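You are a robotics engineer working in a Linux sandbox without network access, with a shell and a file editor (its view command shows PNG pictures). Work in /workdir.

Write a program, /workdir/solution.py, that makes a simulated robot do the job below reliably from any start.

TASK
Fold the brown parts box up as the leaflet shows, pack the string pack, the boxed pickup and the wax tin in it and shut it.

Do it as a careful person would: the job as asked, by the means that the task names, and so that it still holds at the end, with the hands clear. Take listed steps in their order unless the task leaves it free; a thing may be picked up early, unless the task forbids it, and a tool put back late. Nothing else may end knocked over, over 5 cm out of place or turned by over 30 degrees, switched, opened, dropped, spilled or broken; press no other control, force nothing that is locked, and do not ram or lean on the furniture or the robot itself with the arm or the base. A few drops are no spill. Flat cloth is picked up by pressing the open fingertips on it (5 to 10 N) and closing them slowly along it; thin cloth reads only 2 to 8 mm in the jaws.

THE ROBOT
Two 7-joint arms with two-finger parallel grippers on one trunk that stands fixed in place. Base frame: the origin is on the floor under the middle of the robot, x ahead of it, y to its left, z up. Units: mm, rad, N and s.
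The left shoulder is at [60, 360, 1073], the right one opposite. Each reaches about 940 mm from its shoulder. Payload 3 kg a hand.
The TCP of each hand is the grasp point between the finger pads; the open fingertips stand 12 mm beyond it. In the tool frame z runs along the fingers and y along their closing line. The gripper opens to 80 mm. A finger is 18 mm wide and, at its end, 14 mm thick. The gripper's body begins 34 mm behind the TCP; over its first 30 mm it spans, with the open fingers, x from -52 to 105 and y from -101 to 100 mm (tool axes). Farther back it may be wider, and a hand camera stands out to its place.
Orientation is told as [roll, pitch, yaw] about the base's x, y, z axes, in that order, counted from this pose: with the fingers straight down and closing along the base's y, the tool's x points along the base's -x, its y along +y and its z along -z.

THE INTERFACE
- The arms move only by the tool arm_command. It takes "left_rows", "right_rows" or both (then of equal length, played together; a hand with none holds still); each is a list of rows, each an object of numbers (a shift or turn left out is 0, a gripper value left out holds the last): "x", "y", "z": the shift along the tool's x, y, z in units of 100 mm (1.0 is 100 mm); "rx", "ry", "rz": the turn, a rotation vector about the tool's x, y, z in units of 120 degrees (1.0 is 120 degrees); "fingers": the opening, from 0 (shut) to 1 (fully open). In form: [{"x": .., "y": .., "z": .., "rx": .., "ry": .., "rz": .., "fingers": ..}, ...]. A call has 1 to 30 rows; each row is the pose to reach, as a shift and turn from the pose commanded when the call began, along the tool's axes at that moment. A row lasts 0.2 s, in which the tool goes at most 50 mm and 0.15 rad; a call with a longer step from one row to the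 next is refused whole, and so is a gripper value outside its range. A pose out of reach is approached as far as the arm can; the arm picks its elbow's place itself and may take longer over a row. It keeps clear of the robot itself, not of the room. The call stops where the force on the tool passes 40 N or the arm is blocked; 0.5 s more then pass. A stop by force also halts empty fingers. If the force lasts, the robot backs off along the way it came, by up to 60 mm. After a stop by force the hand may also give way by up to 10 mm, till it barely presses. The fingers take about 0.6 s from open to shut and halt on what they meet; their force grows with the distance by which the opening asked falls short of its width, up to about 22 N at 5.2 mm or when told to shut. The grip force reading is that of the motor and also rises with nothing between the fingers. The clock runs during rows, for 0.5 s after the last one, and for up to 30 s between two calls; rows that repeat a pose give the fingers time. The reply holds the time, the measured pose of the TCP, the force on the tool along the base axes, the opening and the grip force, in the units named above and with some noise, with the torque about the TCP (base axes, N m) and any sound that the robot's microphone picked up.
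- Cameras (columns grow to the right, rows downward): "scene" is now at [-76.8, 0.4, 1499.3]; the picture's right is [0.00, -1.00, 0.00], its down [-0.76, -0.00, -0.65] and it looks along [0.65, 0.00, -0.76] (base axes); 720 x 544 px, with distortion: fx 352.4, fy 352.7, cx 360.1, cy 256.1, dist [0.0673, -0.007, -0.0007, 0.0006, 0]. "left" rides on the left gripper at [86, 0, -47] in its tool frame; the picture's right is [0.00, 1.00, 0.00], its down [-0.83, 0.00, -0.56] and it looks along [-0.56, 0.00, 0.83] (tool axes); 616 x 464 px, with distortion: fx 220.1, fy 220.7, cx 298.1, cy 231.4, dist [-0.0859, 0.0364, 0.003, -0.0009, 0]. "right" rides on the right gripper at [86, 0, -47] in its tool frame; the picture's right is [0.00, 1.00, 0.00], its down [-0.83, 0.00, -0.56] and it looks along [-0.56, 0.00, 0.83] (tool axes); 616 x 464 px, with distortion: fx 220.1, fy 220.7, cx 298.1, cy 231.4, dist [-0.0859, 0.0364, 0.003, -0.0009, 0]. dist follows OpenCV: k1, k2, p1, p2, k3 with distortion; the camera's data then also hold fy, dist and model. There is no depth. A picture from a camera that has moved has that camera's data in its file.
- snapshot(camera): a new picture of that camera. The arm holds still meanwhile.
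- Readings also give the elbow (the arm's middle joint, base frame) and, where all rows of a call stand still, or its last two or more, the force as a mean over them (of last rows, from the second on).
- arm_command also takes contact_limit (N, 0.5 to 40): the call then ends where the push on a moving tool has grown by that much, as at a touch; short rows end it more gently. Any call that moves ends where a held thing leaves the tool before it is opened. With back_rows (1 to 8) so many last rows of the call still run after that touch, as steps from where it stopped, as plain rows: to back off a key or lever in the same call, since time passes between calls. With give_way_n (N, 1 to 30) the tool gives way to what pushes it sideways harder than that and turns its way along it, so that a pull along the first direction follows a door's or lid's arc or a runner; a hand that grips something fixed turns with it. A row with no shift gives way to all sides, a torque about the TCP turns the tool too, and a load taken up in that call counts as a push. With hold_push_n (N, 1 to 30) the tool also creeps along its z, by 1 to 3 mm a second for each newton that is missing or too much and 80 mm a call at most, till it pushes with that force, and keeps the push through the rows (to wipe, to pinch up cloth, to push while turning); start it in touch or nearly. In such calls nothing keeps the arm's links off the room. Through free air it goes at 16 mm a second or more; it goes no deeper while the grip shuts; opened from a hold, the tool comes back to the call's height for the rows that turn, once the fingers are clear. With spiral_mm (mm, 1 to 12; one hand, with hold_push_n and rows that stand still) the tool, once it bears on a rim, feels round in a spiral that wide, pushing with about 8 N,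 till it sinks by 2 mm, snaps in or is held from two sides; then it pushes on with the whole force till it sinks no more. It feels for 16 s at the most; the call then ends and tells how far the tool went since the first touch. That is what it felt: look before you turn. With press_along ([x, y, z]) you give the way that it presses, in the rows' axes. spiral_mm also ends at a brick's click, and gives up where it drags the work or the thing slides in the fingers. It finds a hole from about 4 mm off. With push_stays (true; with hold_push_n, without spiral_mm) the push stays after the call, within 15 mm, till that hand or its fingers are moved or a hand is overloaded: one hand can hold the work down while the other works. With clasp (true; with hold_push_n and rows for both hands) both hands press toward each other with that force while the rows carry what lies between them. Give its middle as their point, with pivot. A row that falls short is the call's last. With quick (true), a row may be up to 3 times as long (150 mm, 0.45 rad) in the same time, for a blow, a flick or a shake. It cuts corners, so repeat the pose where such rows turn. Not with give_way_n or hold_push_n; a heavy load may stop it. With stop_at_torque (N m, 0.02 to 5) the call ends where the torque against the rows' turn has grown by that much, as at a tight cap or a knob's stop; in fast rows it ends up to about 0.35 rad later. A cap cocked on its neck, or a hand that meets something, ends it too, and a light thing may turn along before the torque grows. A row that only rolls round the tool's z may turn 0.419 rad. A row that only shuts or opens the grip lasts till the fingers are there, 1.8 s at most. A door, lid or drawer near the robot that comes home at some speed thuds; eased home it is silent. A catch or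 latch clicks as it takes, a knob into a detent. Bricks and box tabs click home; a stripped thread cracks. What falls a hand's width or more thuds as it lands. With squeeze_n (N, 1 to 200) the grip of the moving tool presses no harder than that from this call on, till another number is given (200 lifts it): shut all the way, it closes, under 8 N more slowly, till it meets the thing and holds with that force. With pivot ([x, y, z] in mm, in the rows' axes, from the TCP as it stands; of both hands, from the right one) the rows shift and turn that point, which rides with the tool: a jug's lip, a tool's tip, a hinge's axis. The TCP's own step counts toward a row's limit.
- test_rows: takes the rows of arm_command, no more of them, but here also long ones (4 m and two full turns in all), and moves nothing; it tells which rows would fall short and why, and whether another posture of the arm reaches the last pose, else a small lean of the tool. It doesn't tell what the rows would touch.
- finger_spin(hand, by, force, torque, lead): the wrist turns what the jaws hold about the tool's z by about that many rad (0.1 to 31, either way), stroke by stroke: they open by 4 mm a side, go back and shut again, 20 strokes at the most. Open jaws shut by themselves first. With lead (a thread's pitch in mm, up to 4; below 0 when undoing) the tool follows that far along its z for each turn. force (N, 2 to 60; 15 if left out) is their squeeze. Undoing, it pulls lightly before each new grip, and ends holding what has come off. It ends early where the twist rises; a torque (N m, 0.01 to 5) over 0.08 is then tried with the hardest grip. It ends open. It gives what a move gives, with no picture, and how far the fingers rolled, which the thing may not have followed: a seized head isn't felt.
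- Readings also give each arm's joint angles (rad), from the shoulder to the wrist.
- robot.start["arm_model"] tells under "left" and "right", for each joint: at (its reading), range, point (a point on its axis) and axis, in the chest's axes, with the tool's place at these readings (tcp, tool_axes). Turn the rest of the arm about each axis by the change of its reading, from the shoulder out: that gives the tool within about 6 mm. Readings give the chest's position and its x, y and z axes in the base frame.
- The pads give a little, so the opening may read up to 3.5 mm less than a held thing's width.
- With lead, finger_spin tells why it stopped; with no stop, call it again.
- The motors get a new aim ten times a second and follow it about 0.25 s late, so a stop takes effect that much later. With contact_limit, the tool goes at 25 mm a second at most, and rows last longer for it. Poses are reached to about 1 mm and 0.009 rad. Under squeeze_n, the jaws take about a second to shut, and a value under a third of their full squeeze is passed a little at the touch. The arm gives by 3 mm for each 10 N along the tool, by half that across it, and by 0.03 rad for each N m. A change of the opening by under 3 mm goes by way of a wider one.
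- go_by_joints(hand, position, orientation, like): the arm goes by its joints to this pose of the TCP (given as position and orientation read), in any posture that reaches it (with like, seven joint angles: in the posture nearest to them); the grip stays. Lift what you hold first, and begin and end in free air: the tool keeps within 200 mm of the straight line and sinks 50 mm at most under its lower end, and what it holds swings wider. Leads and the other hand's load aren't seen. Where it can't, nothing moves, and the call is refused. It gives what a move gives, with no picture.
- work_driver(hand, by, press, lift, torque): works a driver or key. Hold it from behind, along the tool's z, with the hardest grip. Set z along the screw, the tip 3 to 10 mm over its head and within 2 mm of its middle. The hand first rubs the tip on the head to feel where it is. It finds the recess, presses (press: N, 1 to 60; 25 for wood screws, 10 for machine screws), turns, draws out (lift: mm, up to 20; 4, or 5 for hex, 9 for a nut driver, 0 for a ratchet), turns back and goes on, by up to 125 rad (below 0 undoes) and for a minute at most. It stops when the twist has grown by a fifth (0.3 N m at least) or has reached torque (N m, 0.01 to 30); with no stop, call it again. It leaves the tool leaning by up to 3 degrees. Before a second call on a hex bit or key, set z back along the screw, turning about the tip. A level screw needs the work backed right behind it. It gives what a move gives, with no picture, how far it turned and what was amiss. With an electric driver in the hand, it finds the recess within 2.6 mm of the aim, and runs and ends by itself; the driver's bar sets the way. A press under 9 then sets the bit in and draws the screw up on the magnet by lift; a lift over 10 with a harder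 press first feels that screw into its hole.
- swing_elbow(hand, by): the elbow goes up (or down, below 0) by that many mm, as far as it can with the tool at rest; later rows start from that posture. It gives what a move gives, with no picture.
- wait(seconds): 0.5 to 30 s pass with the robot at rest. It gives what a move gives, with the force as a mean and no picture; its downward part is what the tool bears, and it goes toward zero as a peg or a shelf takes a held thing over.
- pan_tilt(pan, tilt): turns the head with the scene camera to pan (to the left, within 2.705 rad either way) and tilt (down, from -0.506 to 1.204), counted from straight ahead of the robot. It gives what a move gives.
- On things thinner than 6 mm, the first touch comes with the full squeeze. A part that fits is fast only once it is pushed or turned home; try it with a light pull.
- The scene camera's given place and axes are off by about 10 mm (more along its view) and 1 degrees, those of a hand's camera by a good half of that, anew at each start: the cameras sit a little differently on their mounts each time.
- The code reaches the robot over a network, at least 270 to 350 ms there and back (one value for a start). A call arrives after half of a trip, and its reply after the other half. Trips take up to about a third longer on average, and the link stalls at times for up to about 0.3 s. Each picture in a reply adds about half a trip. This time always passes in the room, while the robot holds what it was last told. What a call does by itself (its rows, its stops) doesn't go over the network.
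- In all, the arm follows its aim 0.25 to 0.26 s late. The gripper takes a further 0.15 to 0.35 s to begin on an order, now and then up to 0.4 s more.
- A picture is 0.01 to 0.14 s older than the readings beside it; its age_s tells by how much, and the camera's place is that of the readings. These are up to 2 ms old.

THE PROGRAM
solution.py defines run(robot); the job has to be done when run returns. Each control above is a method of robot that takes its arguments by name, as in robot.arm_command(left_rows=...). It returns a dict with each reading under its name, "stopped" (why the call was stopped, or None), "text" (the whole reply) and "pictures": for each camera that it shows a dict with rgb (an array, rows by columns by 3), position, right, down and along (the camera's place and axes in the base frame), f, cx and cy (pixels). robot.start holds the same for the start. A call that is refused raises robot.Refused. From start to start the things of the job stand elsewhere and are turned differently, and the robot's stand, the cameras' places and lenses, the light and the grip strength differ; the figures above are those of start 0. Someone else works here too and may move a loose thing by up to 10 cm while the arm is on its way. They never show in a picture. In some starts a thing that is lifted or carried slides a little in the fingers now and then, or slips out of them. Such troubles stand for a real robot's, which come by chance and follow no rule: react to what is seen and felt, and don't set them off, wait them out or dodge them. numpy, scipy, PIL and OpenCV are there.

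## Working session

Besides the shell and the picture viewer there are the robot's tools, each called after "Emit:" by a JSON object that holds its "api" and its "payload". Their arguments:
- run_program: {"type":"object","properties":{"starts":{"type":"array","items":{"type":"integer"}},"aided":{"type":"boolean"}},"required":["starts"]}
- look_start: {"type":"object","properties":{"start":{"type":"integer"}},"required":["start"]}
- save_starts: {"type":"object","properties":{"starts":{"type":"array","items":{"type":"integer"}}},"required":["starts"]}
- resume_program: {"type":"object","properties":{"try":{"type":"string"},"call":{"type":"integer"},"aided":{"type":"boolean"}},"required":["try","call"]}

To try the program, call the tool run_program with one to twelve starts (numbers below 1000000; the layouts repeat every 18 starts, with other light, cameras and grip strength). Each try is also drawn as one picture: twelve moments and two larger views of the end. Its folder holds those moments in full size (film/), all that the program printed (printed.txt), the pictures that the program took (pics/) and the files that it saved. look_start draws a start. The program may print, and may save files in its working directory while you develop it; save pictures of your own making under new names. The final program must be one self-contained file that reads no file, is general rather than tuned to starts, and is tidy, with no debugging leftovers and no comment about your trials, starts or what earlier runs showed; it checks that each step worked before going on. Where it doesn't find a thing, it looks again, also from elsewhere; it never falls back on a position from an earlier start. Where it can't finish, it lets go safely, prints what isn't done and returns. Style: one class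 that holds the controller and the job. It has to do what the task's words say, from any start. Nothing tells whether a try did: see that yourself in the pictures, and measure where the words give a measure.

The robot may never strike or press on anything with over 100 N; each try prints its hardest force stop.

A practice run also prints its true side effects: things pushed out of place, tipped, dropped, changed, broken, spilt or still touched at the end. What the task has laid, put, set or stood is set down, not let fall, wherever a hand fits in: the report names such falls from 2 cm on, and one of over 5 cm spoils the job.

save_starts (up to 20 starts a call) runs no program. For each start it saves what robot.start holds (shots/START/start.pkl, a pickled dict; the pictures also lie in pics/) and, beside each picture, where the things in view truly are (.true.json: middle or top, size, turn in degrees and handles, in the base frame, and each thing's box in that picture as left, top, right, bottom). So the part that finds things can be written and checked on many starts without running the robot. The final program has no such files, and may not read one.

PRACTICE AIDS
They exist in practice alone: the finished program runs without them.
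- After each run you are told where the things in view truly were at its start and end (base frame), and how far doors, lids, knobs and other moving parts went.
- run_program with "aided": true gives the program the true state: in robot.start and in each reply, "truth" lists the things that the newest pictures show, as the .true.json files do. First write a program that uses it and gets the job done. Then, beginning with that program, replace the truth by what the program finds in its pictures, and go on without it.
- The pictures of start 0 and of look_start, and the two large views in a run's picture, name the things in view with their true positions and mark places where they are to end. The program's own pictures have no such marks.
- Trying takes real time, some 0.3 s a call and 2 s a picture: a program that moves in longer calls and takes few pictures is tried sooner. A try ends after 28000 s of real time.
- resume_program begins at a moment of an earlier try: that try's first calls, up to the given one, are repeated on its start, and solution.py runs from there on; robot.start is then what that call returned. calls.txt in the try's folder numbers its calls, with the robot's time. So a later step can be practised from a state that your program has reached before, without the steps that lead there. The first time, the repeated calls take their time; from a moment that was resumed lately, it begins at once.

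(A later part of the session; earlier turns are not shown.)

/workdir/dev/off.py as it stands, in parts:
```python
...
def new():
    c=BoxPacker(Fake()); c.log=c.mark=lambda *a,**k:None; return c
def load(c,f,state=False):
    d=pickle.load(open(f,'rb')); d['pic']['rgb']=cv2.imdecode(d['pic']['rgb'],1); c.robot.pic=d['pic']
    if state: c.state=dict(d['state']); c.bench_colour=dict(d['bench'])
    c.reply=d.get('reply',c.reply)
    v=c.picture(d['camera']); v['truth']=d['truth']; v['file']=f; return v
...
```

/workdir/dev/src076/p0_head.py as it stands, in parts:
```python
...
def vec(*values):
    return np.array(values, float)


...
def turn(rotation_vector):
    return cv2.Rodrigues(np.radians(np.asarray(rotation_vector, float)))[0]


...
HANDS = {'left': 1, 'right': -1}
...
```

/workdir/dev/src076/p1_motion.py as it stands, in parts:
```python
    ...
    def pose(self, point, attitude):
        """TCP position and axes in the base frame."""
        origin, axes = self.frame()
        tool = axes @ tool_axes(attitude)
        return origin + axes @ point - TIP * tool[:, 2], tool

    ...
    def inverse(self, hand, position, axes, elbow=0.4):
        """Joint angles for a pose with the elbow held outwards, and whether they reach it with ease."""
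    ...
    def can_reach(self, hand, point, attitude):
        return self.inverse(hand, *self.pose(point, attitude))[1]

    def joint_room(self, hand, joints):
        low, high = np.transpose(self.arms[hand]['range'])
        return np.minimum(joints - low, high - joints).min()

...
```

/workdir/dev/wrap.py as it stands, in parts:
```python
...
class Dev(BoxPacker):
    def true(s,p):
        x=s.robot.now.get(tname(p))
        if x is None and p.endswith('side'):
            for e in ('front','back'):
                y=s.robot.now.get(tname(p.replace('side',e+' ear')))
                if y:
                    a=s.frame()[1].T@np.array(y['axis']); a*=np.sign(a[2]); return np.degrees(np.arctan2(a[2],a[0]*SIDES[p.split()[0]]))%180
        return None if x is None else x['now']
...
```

View /workdir/runs/076_start2006/film.png

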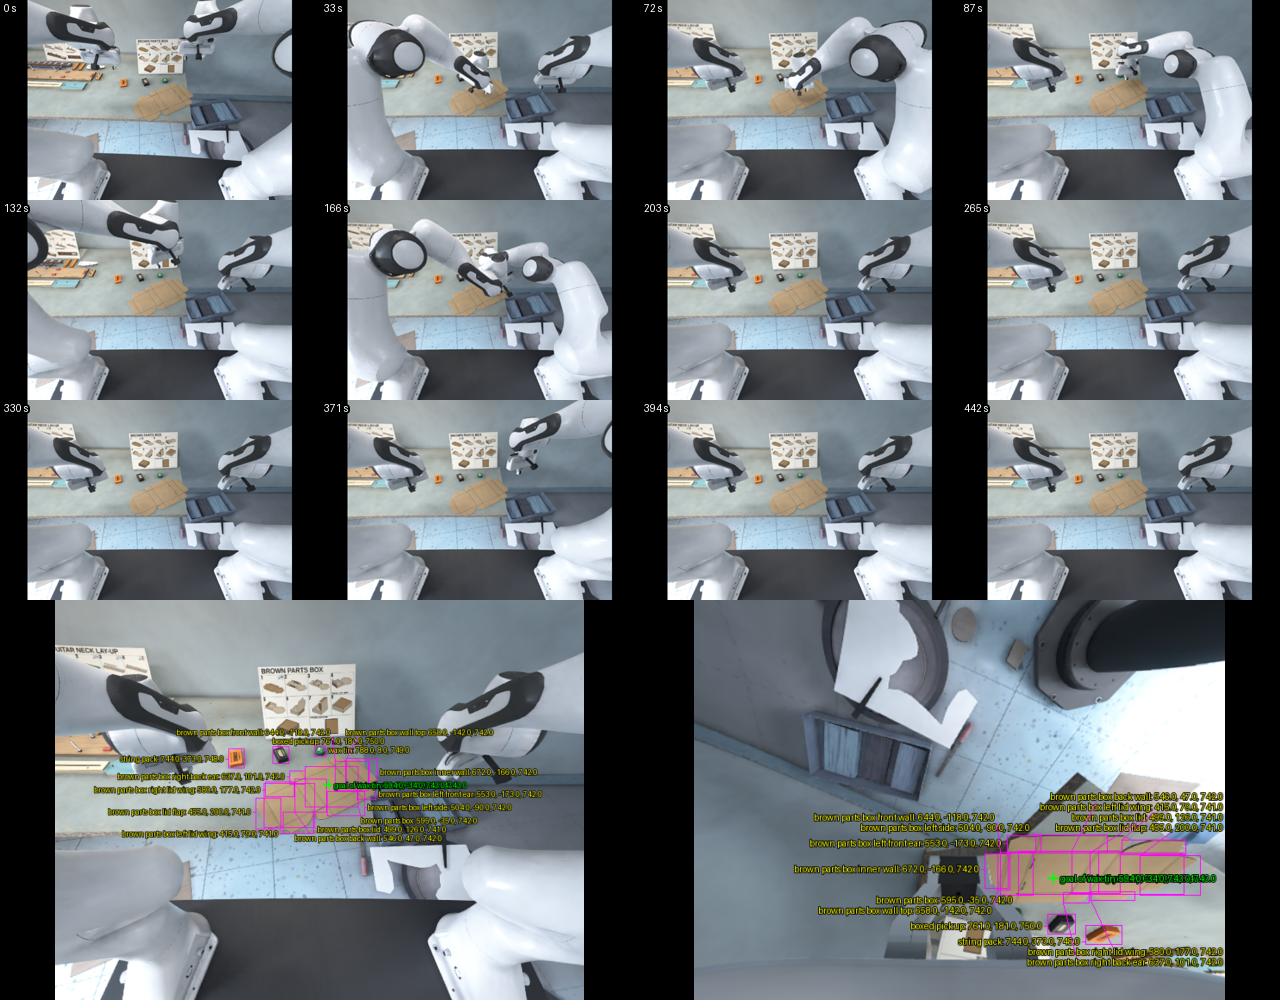

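```bash
cd /workdir && ls runs/076_start2006; cat runs/076_start2006/printed.txt | head -40; head -60 runs/076_start2006/calls.txt | cut -c1-250
```

```text
calls.txt
film
film.png
pics
printed.txt
solution.py
fold near side: a pose is out of reach
The left hand is held up: a pose is out of reach
The right hand is held up: stopped in row 8 (left hand): the force on the tool passed its limit at 44 N (the readings are from after the stop) (hand on the other arm); the commanded pose is now the measured one
fold near side: a pose is out of reach
fold near side: a pose is out of reach
The left hand is held up: a pose is out of reach
The right hand is held up: stopped in row 8 (right hand): the force on the tool passed its limit at 40 N (the readings are from after the stop) (hand on the other arm); the commanded pose is now the measured one
fold near side: a pose is out of reach
The left hand is held up: a pose is out of reach
The right hand is held up: stopped in row 8 (right hand): the force on the tool passed its limit at 44 N (the readings are from after the stop) (hand on the other arm); the commanded pose is now the measured one
fold near side: a pose is out of reach
The left hand is held up: a pose is out of reach
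The right hand is held up: stopped in row 7 (right hand): the force on the tool passed its limit at 40 N (the readings are from after the stop) (hand on the other arm); the commanded pose is now the measured one
fold near side: a pose is out of reach
Not done: fold near side, square up, fold far side, fold front ears, fold back ears, raise front wall, lock front wall, raise back wall, fold near wing, fold far wing, crease flap, set tray down, pack string pack, pack boxed pickup, pack wax tin, shut
The left hand is held up: a pose is out of reach
The right hand is held up: stopped in row 7 (right hand): the force on the tool passed its limit at 40 N (the readings are from after the stop) (hand on the other arm); the commanded pose is now the measured one
1 0.9 s arm_command
2 2.6 s arm_command
3 4.4 s go_by_joints
4 5.5 s arm_command
5 7.9 s arm_command
6 9.9 s go_by_joints
7 11.2 s pan_tilt
8 12.6 s wait
9 12.9 s snapshot
10 15.4 s arm_command
11 18.3 s arm_command
12 18.6 s snapshot
13 22.9 s arm_command
14 24.8 s go_by_joints
15 25.2 s snapshot
16 28.3 s arm_command
17 28.7 s snapshot
18 32.5 s arm_command
19 34.6 s arm_command
20 36.2 s go_by_joints
21 36.6 s snapshot
22 38.6 s arm_command
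23 42.1 s arm_command
24 43.6 s arm_command
25 45.1 s arm_command
26 48.7 s arm_command
27 51.4 s go_by_joints
28 52.6 s arm_command
29 55.5 s arm_command
30 55.9 s snapshot
31 60.2 s arm_command
32 62.1 s go_by_joints
33 62.4 s snapshot
34 65.5 s arm_command
35 65.8 s snapshot
36 69.7 s arm_command
37 71.7 s arm_command
38 73.4 s go_by_joints
39 73.8 s snapshot
40 75.0 s arm_command
41 77.9 s arm_command
42 80.3 s snapshot
43 81.0 s snapshot
44 85.6 s arm_command
45 86.0 s snapshot
46 87.4 s arm_command
47 91.1 s arm_command
48 92.4 s arm_command
49 94.4 s arm_command
50 96.7 s arm_command
51 100.9 s arm_command
52 103.8 s arm_command
53 105.3 s arm_command
54 106.8 s arm_command
55 109.1 s arm_command
56 111.9 s arm_command
57 115.2 s go_by_joints
58 116.7 s arm_command
59 117.7 s arm_command
60 119.0 s arm_command
```

```bash
cd /workdir && cat dev/mk.py; ls dev; cat dev/sum.sh; cat dev/off.py
```

```text
#!/usr/bin/env python3
# mk.py "stmts" [run:checkpoint[:call] ...]   | mk.py final
import sys,glob,re,zlib
W='/workdir/'
src=''.join(open(f).read() for f in sorted(glob.glob(W+'src/p*.py')))
if sys.argv[1]=='final':
    src=''.join(l for l in src.splitlines(True) if '#DEV' not in l)
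else:
    am=[l for l in open(W+'dev/base1.py') if l.startswith('AM0=')][0]
    saved=[]
    for a in sys.argv[2:]:
        r,*n=a.split(':'); d=glob.glob(f'{W}runs/{r}')[0]
        t=float(re.search(rf'^#{n[0]} == \S+ t=(\d+)',open(d+'/log.txt').read(),re.M).group(1))
        saved.append((t,int(n[-1]),zlib.compress(open(f'{d}/s{int(n[0]):03d}.pkl','rb').read())))
    src+=open(W+'dev/wrap.py').read()+am+f'SAVED={saved!r}\n'+open(W+'dev/exp.py').read()+'def dev(c):\n    '+sys.argv[1]+'\n'
open(W+'solution.py','w').write(src); compile(src,'s','exec'); print('built')
base0.py
base1.py
cal.py
cal2.py
cam.py
col.py
drop.sh
ev2.py
ev3.py
evi.py
exp.py
fallback_057.py
fallback_062.py
fallback_076.py
items.py
mk.py
mk.sh
model.py
mont.py
off.py
py
src052
src056
src061
src062
src064
src067
src074
src076
sub.py
sum.sh
t1.py
top.py
wrap.py
#!/bin/bash
for d in /workdir/runs/$1*; do echo "## $(basename $d) $(grep '==' $d/log.txt | tail -1 | cut -c1-170)"; grep -A1 -E 'TROUBLE|EXC' $d/log.txt | grep -v '^--' | cut -c1-${2:-230}; grep '   !#' $d/log.txt | grep -v click | cut -c1-130 | head -${3:-6}; done
import glob,pickle,sys,os
from PIL import Image
W='/workdir/'
exec(''.join(open(f).read() for f in sorted(glob.glob(W+'src/p*.py'))))
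np.set_printoptions(precision=1,suppress=True,linewidth=200)
class Fake:
    start=pickle.load(open(W+'shots/0/start.pkl','rb'))
    def snapshot(s,camera): return {'pictures':{camera:s.pic}}
def new():
    c=BoxPacker(Fake()); c.log=c.mark=lambda *a,**k:None; return c
def load(c,f,state=False):
    d=pickle.load(open(f,'rb')); d['pic']['rgb']=cv2.imdecode(d['pic']['rgb'],1); c.robot.pic=d['pic']
    if state: c.state=dict(d['state']); c.bench_colour=dict(d['bench'])
    c.reply=d.get('reply',c.reply)
    v=c.picture(d['camera']); v['truth']=d['truth']; v['file']=f; return v
def draw(c,v,thing='box',z=2,edges=True):
    im=cv2.resize(v['rgb'],None,fx=z,fy=z,interpolation=cv2.INTER_CUBIC)
    P=lambda p:((c.pixels(v,p)+.5)*z-.5)
    for s in c.solids(thing,c.state):
        r=s[1::2]; pts=np.concatenate([np.linspace(a,b,6) for a,b in zip(r,np.roll(r,-1,0))])
        cv2.polylines(im,[(P(pts)*16).astype(np.int32)],True,(0,255,255),1,cv2.LINE_AA,4)
    if edges:
        m=c.edges(thing,v,4); eye,ax=c.camera(v,c.state)
        for p in P(eye+m['rays']@ax.T): cv2.circle(im,tuple((p*16).astype(int)),16,(255,0,0),-1,cv2.LINE_AA,4)
    return im
def save(ims,n=3,f='/tmp/m.png'):
    ims=[cv2.resize(i,ims[0].shape[1::-1]) for i in ims]
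    while len(ims)%n: ims.append(0*ims[0])
    Image.fromarray(np.vstack([np.hstack(ims[i:i+n]) for i in range(0,len(ims),n)])).save(f)
```

```bash
cd /workdir && ls runs/076_start2006/film; ls shots | head -50
```

```text
00_0s.png
01_33s.png
02_72s.png
03_87s.png
04_132s.png
05_166s.png
06_203s.png
07_265s.png
08_330s.png
09_371s.png
10_394s.png
11_442s.png
0
1
10
11
12
13
14
15
16
17
2
3
4
5
6
7
8
9
```

```bash
cd /workdir && cat dev/wrap.py; sed -n 1,40p dev/exp.py
```

```text
# ======================= dev only
import pickle, time, traceback
np.set_printoptions(precision=1,suppress=True,linewidth=200)
SH={'near side':'Ns','far side':'Fs','near front ear':'NFe','far front ear':'FFe','near back ear':'NBe','far back ear':'FBe','front wall':'F','wall top':'T','inner wall':'I','back wall':'B','lid':'Lid','near wing':'Nw','far wing':'Fw','flap':'Fl'}
def tname(p): return 'brown parts box '+p.replace('near','left').replace('far','right').replace('wing','lid wing').replace('flap','lid flap')
def f0(v): return '['+' '.join(f'{x:.0f}' for x in v)+']'
def f1(v): return '['+' '.join(f'{x:.1f}' for x in v)+']'
LOG=open('log.txt','w')
def say(*a): print(*a,file=LOG,flush=True)
class Spy:
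    def __init__(s,r,n0):
        s.r=r; s.Refused=r.Refused; s.start=dict(r.start); s.n=n0; s.T={}; s.now={}; s.take(s.start); s.pics=[]; s.worst=(9,); s.jj={}
        if 'left_position' not in s.start: s.start.update(s.wait(seconds=.5))
        s.start.setdefault('arm_model',AM0)
    def take(s,r):
        if r.get('truth') is not None:
            s.now={x['name']:x for x in r['truth']}; s.T.update(s.now)
    def __getattr__(s,k):
        def f(**a):
            assert time.time()-T0<LIMIT,'dev time limit'
            r=getattr(s.r,k)(**a); s.n+=1; s.take(r)
            for l in r['text'].split('\n'):
                if k!='snapshot' and not l.startswith(('t:','left_','right_','chest','head','left joints','right joints','stops so')) and 'changed by as much' not in l: say(f'   !#{s.n}',l[:200])
            if k!='snapshot':
                for h in HANDS:
                    j=np.array(r[h+'_joint angles']); lo,hi=np.transpose(AM0[h]['range']); m=np.minimum(j-lo,hi-j)
                    s.jj.setdefault(h,[]).append(j)
                    s.worst=min(s.worst,(round(m.min(),2),h[0],int(m.argmin())+1))
            if k=='snapshot':
                p=dict(r['pictures'][a['camera']]); p['rgb']=cv2.imencode('.png',p['rgb'])[1]
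                pickle.dump(dict(pic=p,camera=a['camera'],truth=s.now,state=dict(s.c.state),bench=dict(s.c.bench_colour),reply={k:v for k,v in s.c.reply.items() if k not in('pictures','truth')}),open(f'v{s.n:03d}.pkl','wb'))
            return r
        return f
class Dev(BoxPacker):
    def true(s,p):
        x=s.robot.now.get(tname(p))
        if x is None and p.endswith('side'):
            for e in ('front','back'):
                y=s.robot.now.get(tname(p.replace('side',e+' ear')))
                if y:
                    a=s.frame()[1].T@np.array(y['axis']); a*=np.sign(a[2]); return np.degrees(np.arctan2(a[2],a[0]*SIDES[p.split()[0]]))%180
        return None if x is None else x['now']
    def err(s):
        b=s.robot.now.get('brown parts box')
        if not b: return ''
        y=s.state['box','yaw']; ax=[wrap(np.degrees(np.arctan2(x['axis'][1],x['axis'][0]))-y,0,90) for n,x in s.robot.now.items() if 'axis' in x and n[16:] in('left side','right side','front wall','back wall','lid','wall top','inner wall','lid flap')]
        return f"box{f1(s.to_box(np.array(b['centre']))[:2])}y{(np.mean(ax) if ax else b['yaw']-y):.1f}"+(f"t{b['tilt']}" if b['tilt'] else '')
    def item_error(s,item):
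        x=s.robot.now.get(item)
        if not x: return 'unseen'
        p,y=s.place_of(item); t=s.to_box(np.array(x['centre']))-UP*ITEMS[item][2]/2
        return f"true{f0(t)} err{f1(t-p)}"+(f" y{wrap(x['yaw']-s.state[item,'yaw'],0,180):.0f}" if 'tin' not in item else '')+(f" tilt{x['tilt']}" if x['tilt'] else '')+(f" p{s.state[item,'pitch']:.0f} r{s.state[item,'roll']:.0f}" if s.state[item,'pitch'] else '')
    def log(s,tag,*hs,all=False):
        o=f"#{s.robot.n} {tag} "; seen=s.__dict__.setdefault('seen',{})
        for h in hs: o+=f"{h[0].upper()}{f0(s.tip(h))} F{f0(s.force(h))} g{s.opening(h):.0f} "
        o+=s.err()+' '
        for p,v in SH.items():
            a=s.true(p)
            if a is not None and (all or abs(a-seen.get(p,0))>1.5): o+=f'{v}={a:.0f} '; seen[p]=a
        say(o)
    def look(s,hand,expected=None,**k):
        try: return super().look(hand,expected,**k)
        finally: s.log(f'look {hand[0]} q={s.share:.2f} '+' '.join(f'{SH.get(p,p)}:{s.state[p]:.0f}/{s.true(p) or 0:.0f}' for p in expected or ()))
    def fit(s,*a,**k): s.share=super().fit(*a,**k); return s.share
    def trouble(s,e):
        say('TROUBLE',repr(e)[:120],[f'{f.name}:{f.lineno}' for f in traceback.extract_tb(e.__traceback__)][1:]); s.log('at','left','right',all=True)
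    def mark(s,tag):
        s.reply=s.robot.wait(seconds=.5); s.log(f'== {tag} t={s.reply["t"]:.0f} real={time.time()-T0:.0f} J={"".join(map(str,s.robot.worst))} '+' '.join(f'{h[0]}5:{max(np.array(j)[:,4],key=abs):.1f}/{np.array(j)[:,5].min():.2f}' for h,j in s.robot.jj.items()),all=True); s.robot.worst=(9,); s.robot.jj={}
        pickle.dump({k:v for k,v in s.__dict__.items() if k not in('robot','reply','arms','views','overview') and not k.startswith('_')},open(f's{s.robot.n:03d}.pkl','wb'))
T0=time.time(); LIMIT=4000
def run(robot):
    spy=Spy(robot,0); c=Dev(spy); spy.c=c
    if SAVED:
        t,n,blob=min(SAVED,key=lambda x:abs(x[0]-spy.start['t'])); spy.n+=n
        c.__dict__.update(pickle.loads(__import__('zlib').decompress(blob))); c.state.setdefault('rocked',0.); [c.state.setdefault(k,0.) for k in product(ITEMS,('pitch','roll'))]; c.fallen=dict(c.fallen); c.packed|={i for i in ITEMS if c.is_packed(i)}
    for h in HANDS: c.sync(h)
    try: dev(c)
    except Exception as e: say('EXC',repr(e),[f'{f.name}:{f.lineno}' for f in traceback.extract_tb(e.__traceback__)][3:]); c.log('STOP','left','right',all=True); print('STOP',e)
def go(c,a=None,b=None):
    S=c.steps(); N=[s.__name__ for s in S]
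    for s in S[N.index(a) if a else 0:N.index(b)+1 if b else None]:
        if not c.attempt(s): print('FAILED',s.__name__); c.clear_hands(); break
def truebox(c,du=0,dv=0):
    c.reply=c.robot.wait(seconds=.5); b=c.robot.now['brown parts box']
    ax=[wrap(np.degrees(np.arctan2(x['axis'][1],x['axis'][0])),b['yaw'],90) for n,x in c.robot.now.items() if 'axis' in x and n[16:] in('left side','right side','front wall','back wall','lid','wall top','inner wall','lid flap')]
    c.state.update({('box','x'):b['centre'][0]+du,('box','y'):b['centre'][1]+dv,('box','yaw'):np.mean(ax)})
    for h in HANDS: c.sync(h)
def fine(c,tag,h='right'):
    F,T,I=[c.true(p) or 0 for p in ('front wall','wall top','inner wall')]
    v=-71.7-48.8*cos(F)-6.9*cos(F+T)-49.6*cos(F+T+I); z=1.5+48.8*sin(F)+6.9*sin(F+T)+49.6*sin(F+T+I)
    say(f"#{c.robot.n} {tag} {f1(c.tip(h))} F{f0(c.force(h))} g{c.opening(h):.1f}/{c.reply[h+'_gripper_force']:.0f} F{F:.1f} T{T:.1f} I{I:.1f} tab {v:.1f} {z:.1f} k{c.clicks} att{f1(attitude_of(c.frame()[1].T@c.measured(h)[1],h))} {c.err()}")
def expA(c):
    h='right'; truebox(c); fine(c,'start')
    c.shift('left',40*UP); fine(c,'left off')
    for n in (4,7,10,15,200):
        c.stay(h,6,grip=0,squeeze_n=n); fine(c,f'sq{n}')
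        if c.clicks: return
    for n in (12,8,6,5,4,3,2,1):
        c.stay(h,6,grip=0,squeeze_n=n); fine(c,f'sq{n}')
        if c.clicks: return
def expB(c):
    h='right'; truebox(c); fine(c,'start')
    c.stay(h,6,grip=0,squeeze_n=7,hard=True); fine(c,'sq7')
    c.stay(h,6,grip=4,hard=True); fine(c,'grip4')
    c.stay(h,6,grip=0,hard=True); fine(c,'grip0')
    for n in (5,7,10,12):
        c.move(h,vec(*c.aimed_tip(h)[:2],13),grip=15,rest=4,hard=True); fine(c,'open')
        c.stay(h,10,grip=0,squeeze_n=n,hard=True); fine(c,f'pinch{n}')
    for n in (7,10):
        c.move(h,vec(*c.aimed_tip(h)[:2],13),grip=15,rest=4,hard=True); fine(c,'open')
        c.stay(h,10,grip=0,squeeze_n=n,hard=True); fine(c,f'pinch{n}')
        for p in (15,22,29):
            c.stay(h,10,hold_push_n=p,hard=True); fine(c,f'push{p}')
        c.stay(h,5,grip=14,hard=True); c.stay(h,10,hold_push_n=25,hard=True); fine(c,'opened')
        if c.clicks: return
def peek(c):
    truebox(c); c.log('peek','left','right',all=True)
    for cam in ('left','right','scene'):
```

View /workdir/runs/076_start2006/film/05_166s.png

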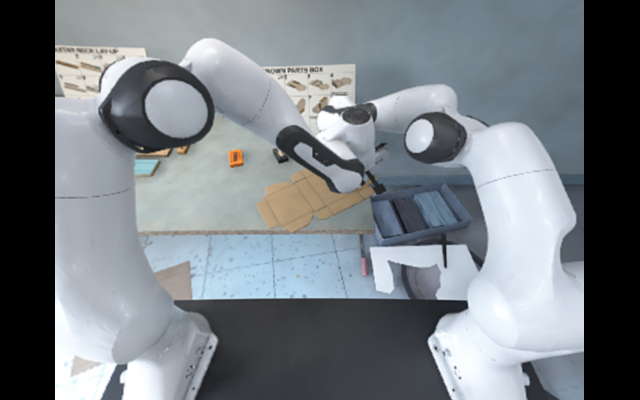

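```bash
cd /workdir && dev/mk.py "c.attempt(c.survey); c.attempt(c.fold_near_side,1)"
```

```text
built
```

Emit:
{"api": "run_program", "payload": {"starts": [2006], "aided": true}}

```text
start 2006: the program ran to its end; ended at 103 s after 52 calls; force stops 0; side effects: order is still touched; picture: runs/077_start2006/film.png
truly, at the start (base frame, mm): brown parts box middle [594.0, -37.0, 741.0], turned 31.0 degrees; string pack middle [744.0, 373.0, 748.0], turned -164.0 degrees; brown parts box inside top [593.0, -36.0, 743.0], turned 31.0 degrees; boxed pickup middle [761.0, 181.0, 750.0], turned -155.0 degrees; wax tin middle [788.0, 8.0, 749.0], turned 168.0 degrees; brown parts box wall top middle [658.0, -144.0, 741.0], turned to -0.0 degrees (shut 90.0, open 0.0); brown parts box inner wall middle [672.0, -167.0, 741.0], turned to -0.0 degrees (shut 90.0, open 0.0); brown parts box front wall middle [644.0, -120.0, 741.0], turned to -0.0 degrees (shut 90.0, open 0.0); brown parts box left front ear middle [553.0, -175.0, 741.0], turned to -0.0 degrees (shut 90.0, open 0.0); brown parts box right front ear middle [735.0, -67.0, 741.0], turned to -0.0 degrees (shut 90.0, open 0.0); brown parts box left side middle [503.0, -91.0, 741.0], turned to -0.0 degrees (shut 90.0, open 0.0); brown parts box lid flap middle [455.0, 198.0, 741.0], turned to 0.0 degrees (shut 90.0, open 0.0); brown parts box right lid wing middle [579.0, 175.0, 741.0], turned to 0.0 degrees (shut 90.0, open 0.0); brown parts box right side middle [686.0, 17.0, 741.0], turned to -0.0 degrees (shut 90.0, open 0.0); brown parts box lid middle [499.0, 124.0, 741.0], turned to -0.0 degrees (shut 90.0, open 0.0); brown parts box back wall middle [545.0, 46.0, 741.0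], turned to -0.0 degrees (shut 90.0, open 0.0)
truly, at the end (base frame, mm): brown parts box middle [595.0, -37.0, 741.0], turned 31.0 degrees; string pack middle [744.0, 373.0, 748.0], turned -164.0 degrees; brown parts box inside top [594.0, -35.0, 743.0], turned 31.0 degrees; boxed pickup middle [761.0, 181.0, 750.0], turned -155.0 degrees; wax tin middle [788.0, 8.0, 749.0], turned 168.0 degrees; brown parts box right side middle [686.0, 18.0, 741.0], turned to 0.0 degrees (shut 90.0, open 0.0); brown parts box right front ear middle [736.0, -66.0, 741.0], turned to 0.0 degrees (shut 90.0, open 0.0); brown parts box front wall middle [644.0, -119.0, 741.0], turned to 0.0 degrees (shut 90.0, open 0.0); brown parts box wall top middle [659.0, -143.0, 742.0], turned to -0.0 degrees (shut 90.0, open 0.0); brown parts box inner wall middle [673.0, -167.0, 742.0], turned to -0.0 degrees (shut 90.0, open 0.0); brown parts box left side middle [504.0, -91.0, 742.0], turned to 0.0 degrees (shut 90.0, open 0.0); brown parts box right back ear middle [637.0, 100.0, 742.0], turned to 0.0 degrees (shut 90.0, open 0.0); brown parts box back wall middle [546.0, 46.0, 742.0], turned to 0.0 degrees (shut 90.0, open 0.0); brown parts box left front ear middle [554.0, -175.0, 742.0], turned to 0.0 degrees (shut 90.0, open 0.0); brown parts box left back ear middle [455.0, -9.0, 742.0], turned to 0.0 degrees (shut 90.0, open 0.0); brown parts box lid middle [499.0, 124.0, 742.0], turned to -0.0 degrees (shut 90.0, open 0.0)
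truly, parts that move: brown parts box wall top turns from 90 (shut) to 0 (open) degrees: -0 at the start, -0 to -0 on the way, -0 at the end; brown parts box inner wall turns from 90 (shut) to 0 (open) degrees: -0 at the start, -0 to -0 on the way, -0 at the end; brown parts box front wall turns from 90 (shut) to 0 (open) degrees: -0 at the start, -0 to -0 on the way, 0 at the end; brown parts box left front ear turns from 90 (shut) to 0 (open) degrees: -0 at the start, -0 to -0 on the way, 0 at the end; brown parts box right front ear turns from 90 (shut) to 0 (open) degrees: -0 at the start, -0 to -0 on the way, 0 at the end; brown parts box left side turns from 90 (shut) to 0 (open) degrees: -0 at the start, -0 to -0 on the way, 0 at the end; brown parts box lid flap turns from 90 (shut) to 0 (open) degrees: 0 at the start, 0 to 0 on the way, -0 at the end; brown parts box right lid wing turns from 90 (shut) to 0 (open) degrees: 0 at the start, 0 to 0 on the way, 0 at the end
fold near side: a pose is out of reach
```

```bash
cd /workdir && cat runs/077_start2006/log.txt | cut -c1-260
```

```text
#41 survey [0.97, 0.96, 0.92, 0.95, 0.97, 0.98, 0.96, 0.93] 740.48 box[0.1 1.1]y0.1 
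#43 spot string pack s 0.78 0.62 true[338 278 -1] err[-1.8 2.4 -1.0] y-1 box[0.1 1.1]y0.1 
#43 spot boxed pickup s 0.71 0.81 true[255 104 -1] err[0.4 3.6 -1.0] y1 box[0.1 1.1]y0.1 
#43 spot wax tin s 0.86 1.00 true[190 -59 -1] err[0.0 2.5 -1.0] box[0.1 1.1]y0.1 
#44 == survey t=85 real=52 J=0.32l4 l5:-0.5/0.50 r5:-0.5/0.61 box[0.1 1.1]y0.1 Ns=0 Fs=0 NFe=-0 FBe=0 F=-0 T=-0 I=-0 B=0 Lid=-0 Nw=0 Fw=0 Fl=-0 
#46 look r q=0.97  box[-0.3 1.5]y0.1 
   !#52 left hand out of reach, approached as far as the arm can: row 13 (row 13: the arm would meet the other arm; short by 32.0 mm and 0.017 rad)
TROUBLE RuntimeError('a pose is out of reach') ['fold_near_side:814', 'fold_flat_panel:789', 'lift_edge:742', 'hover:330', 'move:303', 'play:271']
#52 at L[-131 -18 116] F[-0 -0 -1] g0 R[51 -41 6] F[-11 1 25] g0 box[0.6 0.9]y0.1 Ns=0 Fs=0 NFe=0 FFe=0 NBe=0 FBe=0 F=0 T=-0 I=-0 B=0 Lid=-0 
```

```bash
cd /workdir && cat > /tmp/lay.py <<'E'
from off import *
import json
c=new()
def joints_pts(hand,joints):
    arm=c.arms[hand]; rotation, shift = np.array(c.reply['chest axes']).T, vec(*c.reply['chest position']); P=[]
    for axis, point, change in zip(np.array(arm['axis']), np.array(arm['point']), joints - arm['at']):
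        P.append(rotation @ point + shift); joint = turn(np.degrees(change) * axis)
        shift = shift + rotation @ (point - joint @ point); rotation = rotation @ joint
    return np.array(P+[rotation @ arm['tcp'] + shift])
print(np.array(c.arms['left']['point'])); print(np.array(c.arms['left']['range']).T)
def dense(P): return np.concatenate([np.linspace(a,b,12) for a,b in zip(P[3:-1],P[4:])])
for s in range(18):
    T=json.load(open(glob.glob(f'/workdir/shots/{s}/pics/*scene*.true.json')[0]))
    T=T if isinstance(T,list) else T.get('things',T)
    D={x['name']:x for x in T}
    b=D['brown parts box']; l=D.get('brown parts box lid') or D['brown parts box back wall']
    d=np.array(l['centre'])-b['centre']; yaw=np.degrees(np.arctan2(-d[0],d[1]))
    c.state.update({('box','x'):b['centre'][0],('box','y'):b['centre'][1],('box','yaw'):yaw})
    o=f"{s:2d} {b['centre'][0]:.0f} {b['centre'][1]:5.0f} {yaw:4.0f} "
    for holder,folder in (('left','right'),('right','left')):
        out=HANDS[holder]
        position, axes = c.pose(vec(-100, 0, 0), (0, 0, 20 * HANDS[folder]))
        room=np.linalg.norm((position - 250 * axes[:, 2] - c.arms[folder]['point'][0])[:2])
        for lean in (20, 16, 12, 8, 4):
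            u, v, att = 74 - 1.2 * lean, (60 - lean) * out, (0, lean, 18 * out)
            if c.can_reach(holder, vec(u + 10, v, -10), att): break
        jh,okh=c.inverse(holder,*c.pose(vec(u,v,4),att)); H=dense(joints_pts(holder,jh))
        ds=[];J=[];ok=[]
        for p,a in ((vec(-145,35*out,110),(0,0,-12*out)),(vec(-145,35*out,0),(0,0,-12*out)),(vec(-100,35*out,45),(0,0,-12*out)),(vec(-145,-35*out,4),(0,0,-18*out)),(vec(-55,-35*out,20),(0,-10,-20*out)),(vec(-81,-35*out,120),(0,0,-18*out))):
            j,k=c.inverse(folder,*c.pose(p,a)); F=dense(joints_pts(folder,j)); J.append(j); ok.append(k)
            ds.append(np.linalg.norm(H[:-8,None]-F[None,:-8],axis=2).min())
        J=np.array(J)
        o+=f"| {folder[0]} room{room:4.0f} lean{lean:2d}{'' if okh else '!'} d{np.array(ds).astype(int)} j4{J[:,3].max():.2f} j5{np.abs(J[:,4]).max():.1f} j6{J[:,5].min():.2f} {sum(ok)} "
    print(o)
E
dev/py /tmp/lay.py
```

```text
[[ 60.  360.    0. ]
 [ 60.  360.    0. ]
 [ 74.  358.8 315.7]
 [155.9 349.5 312. ]
 [511.7 309.2 150.6]
 [511.7 309.2 150.6]
 [599.1 299.3  43.6]]
[[-2.9 -1.7 -2.9  0.1 -2.9 -0.6 -3.6]
 [ 2.9  1.7  2.9  3.   2.9  3.1  2.1]]
 0 541   -18  -22 | r room 463 lean20 d[172 228 182 257 197 212] j42.51 j51.8 j6-0.20 5 | l room 495 lean20 d[227 228 191 257 197 227] j42.49 j50.8 j60.14 6 
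 1 636    81   18 | r room 603 lean20 d[225 228 191 257 197 227] j42.13 j50.2 j60.23 6 | l room 506 lean 4 d[159 207 164 262 206 210] j42.37 j51.3 j6-0.02 6 
 2 503    -6   36 | r room 470 lean20 d[226 228 190 257 197 226] j42.64 j50.8 j60.13 6 | l room 468 lean20 d[153 207 171 244 197 194] j42.52 j51.8 j60.10 3 
 3 488    -1   -2 | r room 424 lean20 d[214 228 187 257 197 220] j42.59 j52.3 j6-0.11 6 | l room 426 lean20 d[218 228 188 257 197 222] j42.57 j51.9 j6-0.05 6 
 4 473   -51  -14 | r room 384 lean20 d[206 228 186 217 197 219] j42.70 j52.7 j6-0.41 4 | l room 451 lean20 d[217 228 186 257 197 219] j42.53 j51.4 j60.00 6 
 5 510    81   21 | r room 504 lean20 d[219 228 187 257 197 221] j42.42 j50.8 j60.07 6 | l room 398 lean20 d[189 228 186 211 197 219] j42.67 j52.6 j6-0.39 4 
 6 476  -234    1 | r room 319 lean20 d[238 228 191 257 197 234] j43.00 j51.8 j60.03 5 | l room 596 lean20 d[192 228 180 257 197 206] j42.04 j51.1 j60.14 6 
 7 432   134   16 | r room 485 lean20 d[210 228 181 257 197 210] j42.41 j51.1 j6-0.06 6 | l room 302 lean20 d[216 228 189 224 197 224] j42.91 j53.2 j6-0.27 4 
 8 594   -37   31 | r room 531 lean20 d[238 228 191 257 197 234] j42.47 j50.5 j60.23 6 | l room 547 lean20 d[125 202 157 254 197 179] j42.24 j51.4 j60.14 4 
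 9 648    -5   -6 | r room 553 lean20 d[181 228 186 257 197 222] j42.28 j50.6 j60.04 6 | l room 565 lean20 d[216 228 190 257 197 227] j42.26 j50.3 j60.11 6 
10 611  -101  -13 | r room 475 lean12 d[183 226 180 260 201 219] j42.43 j51.1 j6-0.16 6 | l room 589 lean20 d[216 228 189 257 197 223] j42.18 j50.3 j60.14 6 
11 457  -107  -11 | r room 337 lean20 d[217 228 189 237 197 224] j42.82 j53.1 j6-0.19 5 | l room 479 lean20 d[212 228 183 257 197 214] j42.42 j51.2 j6-0.07 6 
12 538    61   18 | r room 511 lean20 d[222 228 189 257 197 224] j42.41 j50.7 j60.07 6 | l room 431 lean20 d[187 228 186 257 197 219] j42.58 j51.9 j6-0.31 6 
13 543   172   26 | r room 594 lean20 d[217 228 186 257 197 219] j42.16 j50.2 j60.19 6 | l room 385 lean 8 d[166 215 171 203 203 213] j42.70 j52.3 j6-0.39 5 
14 563   -55   22 | r room 481 lean20 d[234 228 191 257 197 232] j42.58 j50.8 j60.12 6 | l room 527 lean20 d[161 228 177 257 197 203] j42.30 j51.5 j60.09 4 
15 607   101    3 | r room 582 lean20 d[201 228 186 257 197 219] j42.19 j50.5 j60.08 6 | l room 476 lean20 d[214 228 191 257 197 228] j42.47 j51.1 j60.02 6 
16 569    88   12 | r room 548 lean20 d[217 228 188 257 197 222] j42.31 j50.4 j60.04 6 | l room 443 lean20 d[197 228 189 257 197 223] j42.53 j51.5 j6-0.23 6 
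17 482     0   13 | r room 426 lean20 d[222 229 189 257 197 223] j42.63 j51.5 j6-0.01 5 | l room 424 lean20 d[201 228 185 248 197 217] j42.60 j52.3 j6-0.34 6 
```

```bash
cd /workdir && cat > /tmp/lay2.py <<'E'
exec(open('/tmp/lay.py').read().split("print(np.array(c.arms")[0])
def dense(P): return np.concatenate([np.linspace(a,b,12) for a,b in zip(P[3:-1],P[4:])])
def ev(holder,folder):
    out=HANDS[holder]
    for lean in (20, 16, 12, 8, 4):
        u, v, att = 74 - 1.2 * lean, (60 - lean) * out, (0, lean, 18 * out)
        if c.can_reach(holder, vec(u + 10, v, -10), att): break
    jh,okh=c.inverse(holder,*c.pose(vec(u,v,4),att)); H=dense(joints_pts(holder,jh))
    ds=[];J=[];ok=[]
    for p,a in ((vec(-145,35*out,110),(0,0,-12*out)),(vec(-145,35*out,0),(0,0,-12*out)),(vec(-100,35*out,45),(0,0,-12*out)),(vec(-145,-35*out,4),(0,0,-18*out)),(vec(-55,-35*out,20),(0,-10,-20*out)),(vec(-81,-35*out,120),(0,0,-18*out))):
        j,k=c.inverse(folder,*c.pose(p,a)); F=dense(joints_pts(folder,j)); J.append(j); ok.append(k)
        ds.append(np.linalg.norm(H[:-8,None]-F[None,:-8],axis=2).min())
    J=np.array(J); return dict(f=folder[0],lean=lean,okh=okh,d=ds[0],j5=np.abs(J[:,4]).max(),j5e=abs(J[4,4]),j50=abs(J[0,4]),j4=J[:,3].max(),ok=sum(ok),room=min(c.joint_room(folder,j) for j in J))
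for x in (450,550,640):
  for y in (0,-60,-120,-180,-240):
    o=f'{x} {y:4d} '
    for yaw in (-30,-15,0,15,25,35):
        c.state.update({('box','x'):x,('box','y'):y,('box','yaw'):yaw})
        R=sorted((ev('left','right'),ev('right','left')),key=lambda r:r['j5'])
        o+=f'|{yaw}: '+' '.join(f"{r['f']}{r['j5']:.1f},{r['d']:.0f},{r['room']:.2f}{'' if r['okh'] else '!'}" for r in R[:1 if yaw<=0 else 2])
    print(o)
E
dev/py /tmp/lay2.py
```

```text
450    0 |-30: l1.2,219,0.30|-15: l1.7,220,0.34|0: l2.7,217,0.19|15: r1.7,220,0.34 l2.6,202,-0.08|25: r1.4,220,0.31 l2.1,188,-0.95|35: r1.1,217,0.29 l1.9,172,-1.07
450  -60 |-30: l1.1,214,0.43|-15: l1.5,215,0.48|0: l1.7,211,0.30|15: r1.8,226,0.21 l1.9,197,-0.67|25: r1.4,226,0.19 l1.8,184,-0.79|35: r1.2,225,0.18 l1.7,170,-0.88
450 -120 |-30: l0.8,211,0.58|-15: l1.1,212,0.52|0: l1.6,206,-0.13|15: l1.7,192,-0.49 r1.7,233,0.10|25: r1.5,234,0.08 l1.6,181,-0.64|35: r1.2,234,0.08 l1.5,166,-0.76
450 -180 |-30: l0.5,209,0.66|-15: l0.9,208,0.59|0: l1.4,200,0.06|15: l1.4,188,-0.33 r1.8,239,0.01|25: l1.4,177,-0.50 r1.5,242,-0.00|35: r1.3,244,0.01 l1.3,161,-0.64
450 -240 |-30: l0.3,208,0.71|-15: l0.7,204,0.67|0: l1.1,195,0.21|15: l1.2,184,-0.19 r1.8,245,-0.06|25: l1.2,173,-0.38 r1.5,249,-0.06|35: r1.2,253,-0.03 l1.2,156,-0.53
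550    0 |-30: l0.7,231,0.52|-15: l0.9,227,0.55|0: l1.2,214,0.52|15: r0.9,227,0.55 l1.7,186,-0.21|25: r0.7,230,0.52 l1.7,162,-0.46|35: r0.6,232,0.52 l1.7,136,-0.62
550  -60 |-30: l0.5,226,0.65|-15: l0.6,223,0.63|0: l1.1,207,0.54|15: r1.1,232,0.43 l1.5,181,-0.11|25: r0.8,236,0.42 l1.5,159,-0.35|35: r0.6,238,0.42 l1.5,138,-0.53
550 -120 |-30: l0.3,222,0.79|-15: l0.4,217,0.64|0: l1.0,200,0.59|15: r1.1,237,0.34 l1.3,175,-0.01|25: r0.9,241,0.33 l1.4,156,-0.25|35: r0.6,245,0.34 l1.3,138,-0.44
550 -180 |-30: l0.2,219,0.84|-15: l0.3,211,0.70|0: l0.9,193,0.64|15: r1.1,242,0.26 l1.1,169,0.09|25: r0.8,247,0.26 l1.2,153,-0.16|35: r0.6,251,0.28 l1.2,134,-0.35
550 -240 |-30: l0.2,215,0.83|-15: l0.3,204,0.79|0: l0.8,185,0.68|15: r1.0,246,0.21 l1.0,163,0.18|25: r0.8,251,0.22 l1.1,148,-0.06|35: r0.5,254,0.26 l1.1,130,-0.25
640    0 |-30: l0.3,238,0.77|-15: l0.4,231,0.77|0: l0.4,203,0.61|15: r0.4,231,0.77 l1.1,157,0.45|25: r0.3,236,0.77 l1.3,127,0.06|35: r0.3,240,0.77 l1.4,93,-0.21
640  -60 |-30: l0.2,233,0.89|-15: l0.2,225,0.78|0: l0.4,195,0.66|15: r0.5,235,0.67 l1.0,150,0.44|25: r0.4,240,0.67 l1.2,119,0.09|35: r0.3,245,0.68 l1.2,90,-0.17
640 -120 |-30: l0.2,229,0.86|-15: l0.2,217,0.81|0: l0.5,186,0.73|15: r0.6,239,0.58 l0.9,145,0.45|25: r0.5,244,0.59 l1.1,113,0.13|35: r0.3,249,0.61 l1.1,83,-0.11
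640 -180 |-30: l0.2,226,0.77|-15: l0.3,208,0.80|0: l0.5,178,0.74|15: r0.6,239,0.52 l0.8,139,0.48|25: r0.5,248,0.53 l1.0,112,0.18|35: r0.3,252,0.56 l1.0,86,-0.05
640 -240 |-30: l0.2,220,0.66|-15: l0.3,199,0.68|0: l0.5,167,0.61|15: r0.6,236,0.47 l0.8,132,0.47|25: r0.4,249,0.49 l0.9,108,0.25|35: r0.3,254,0.53 l0.9,90,0.03
```

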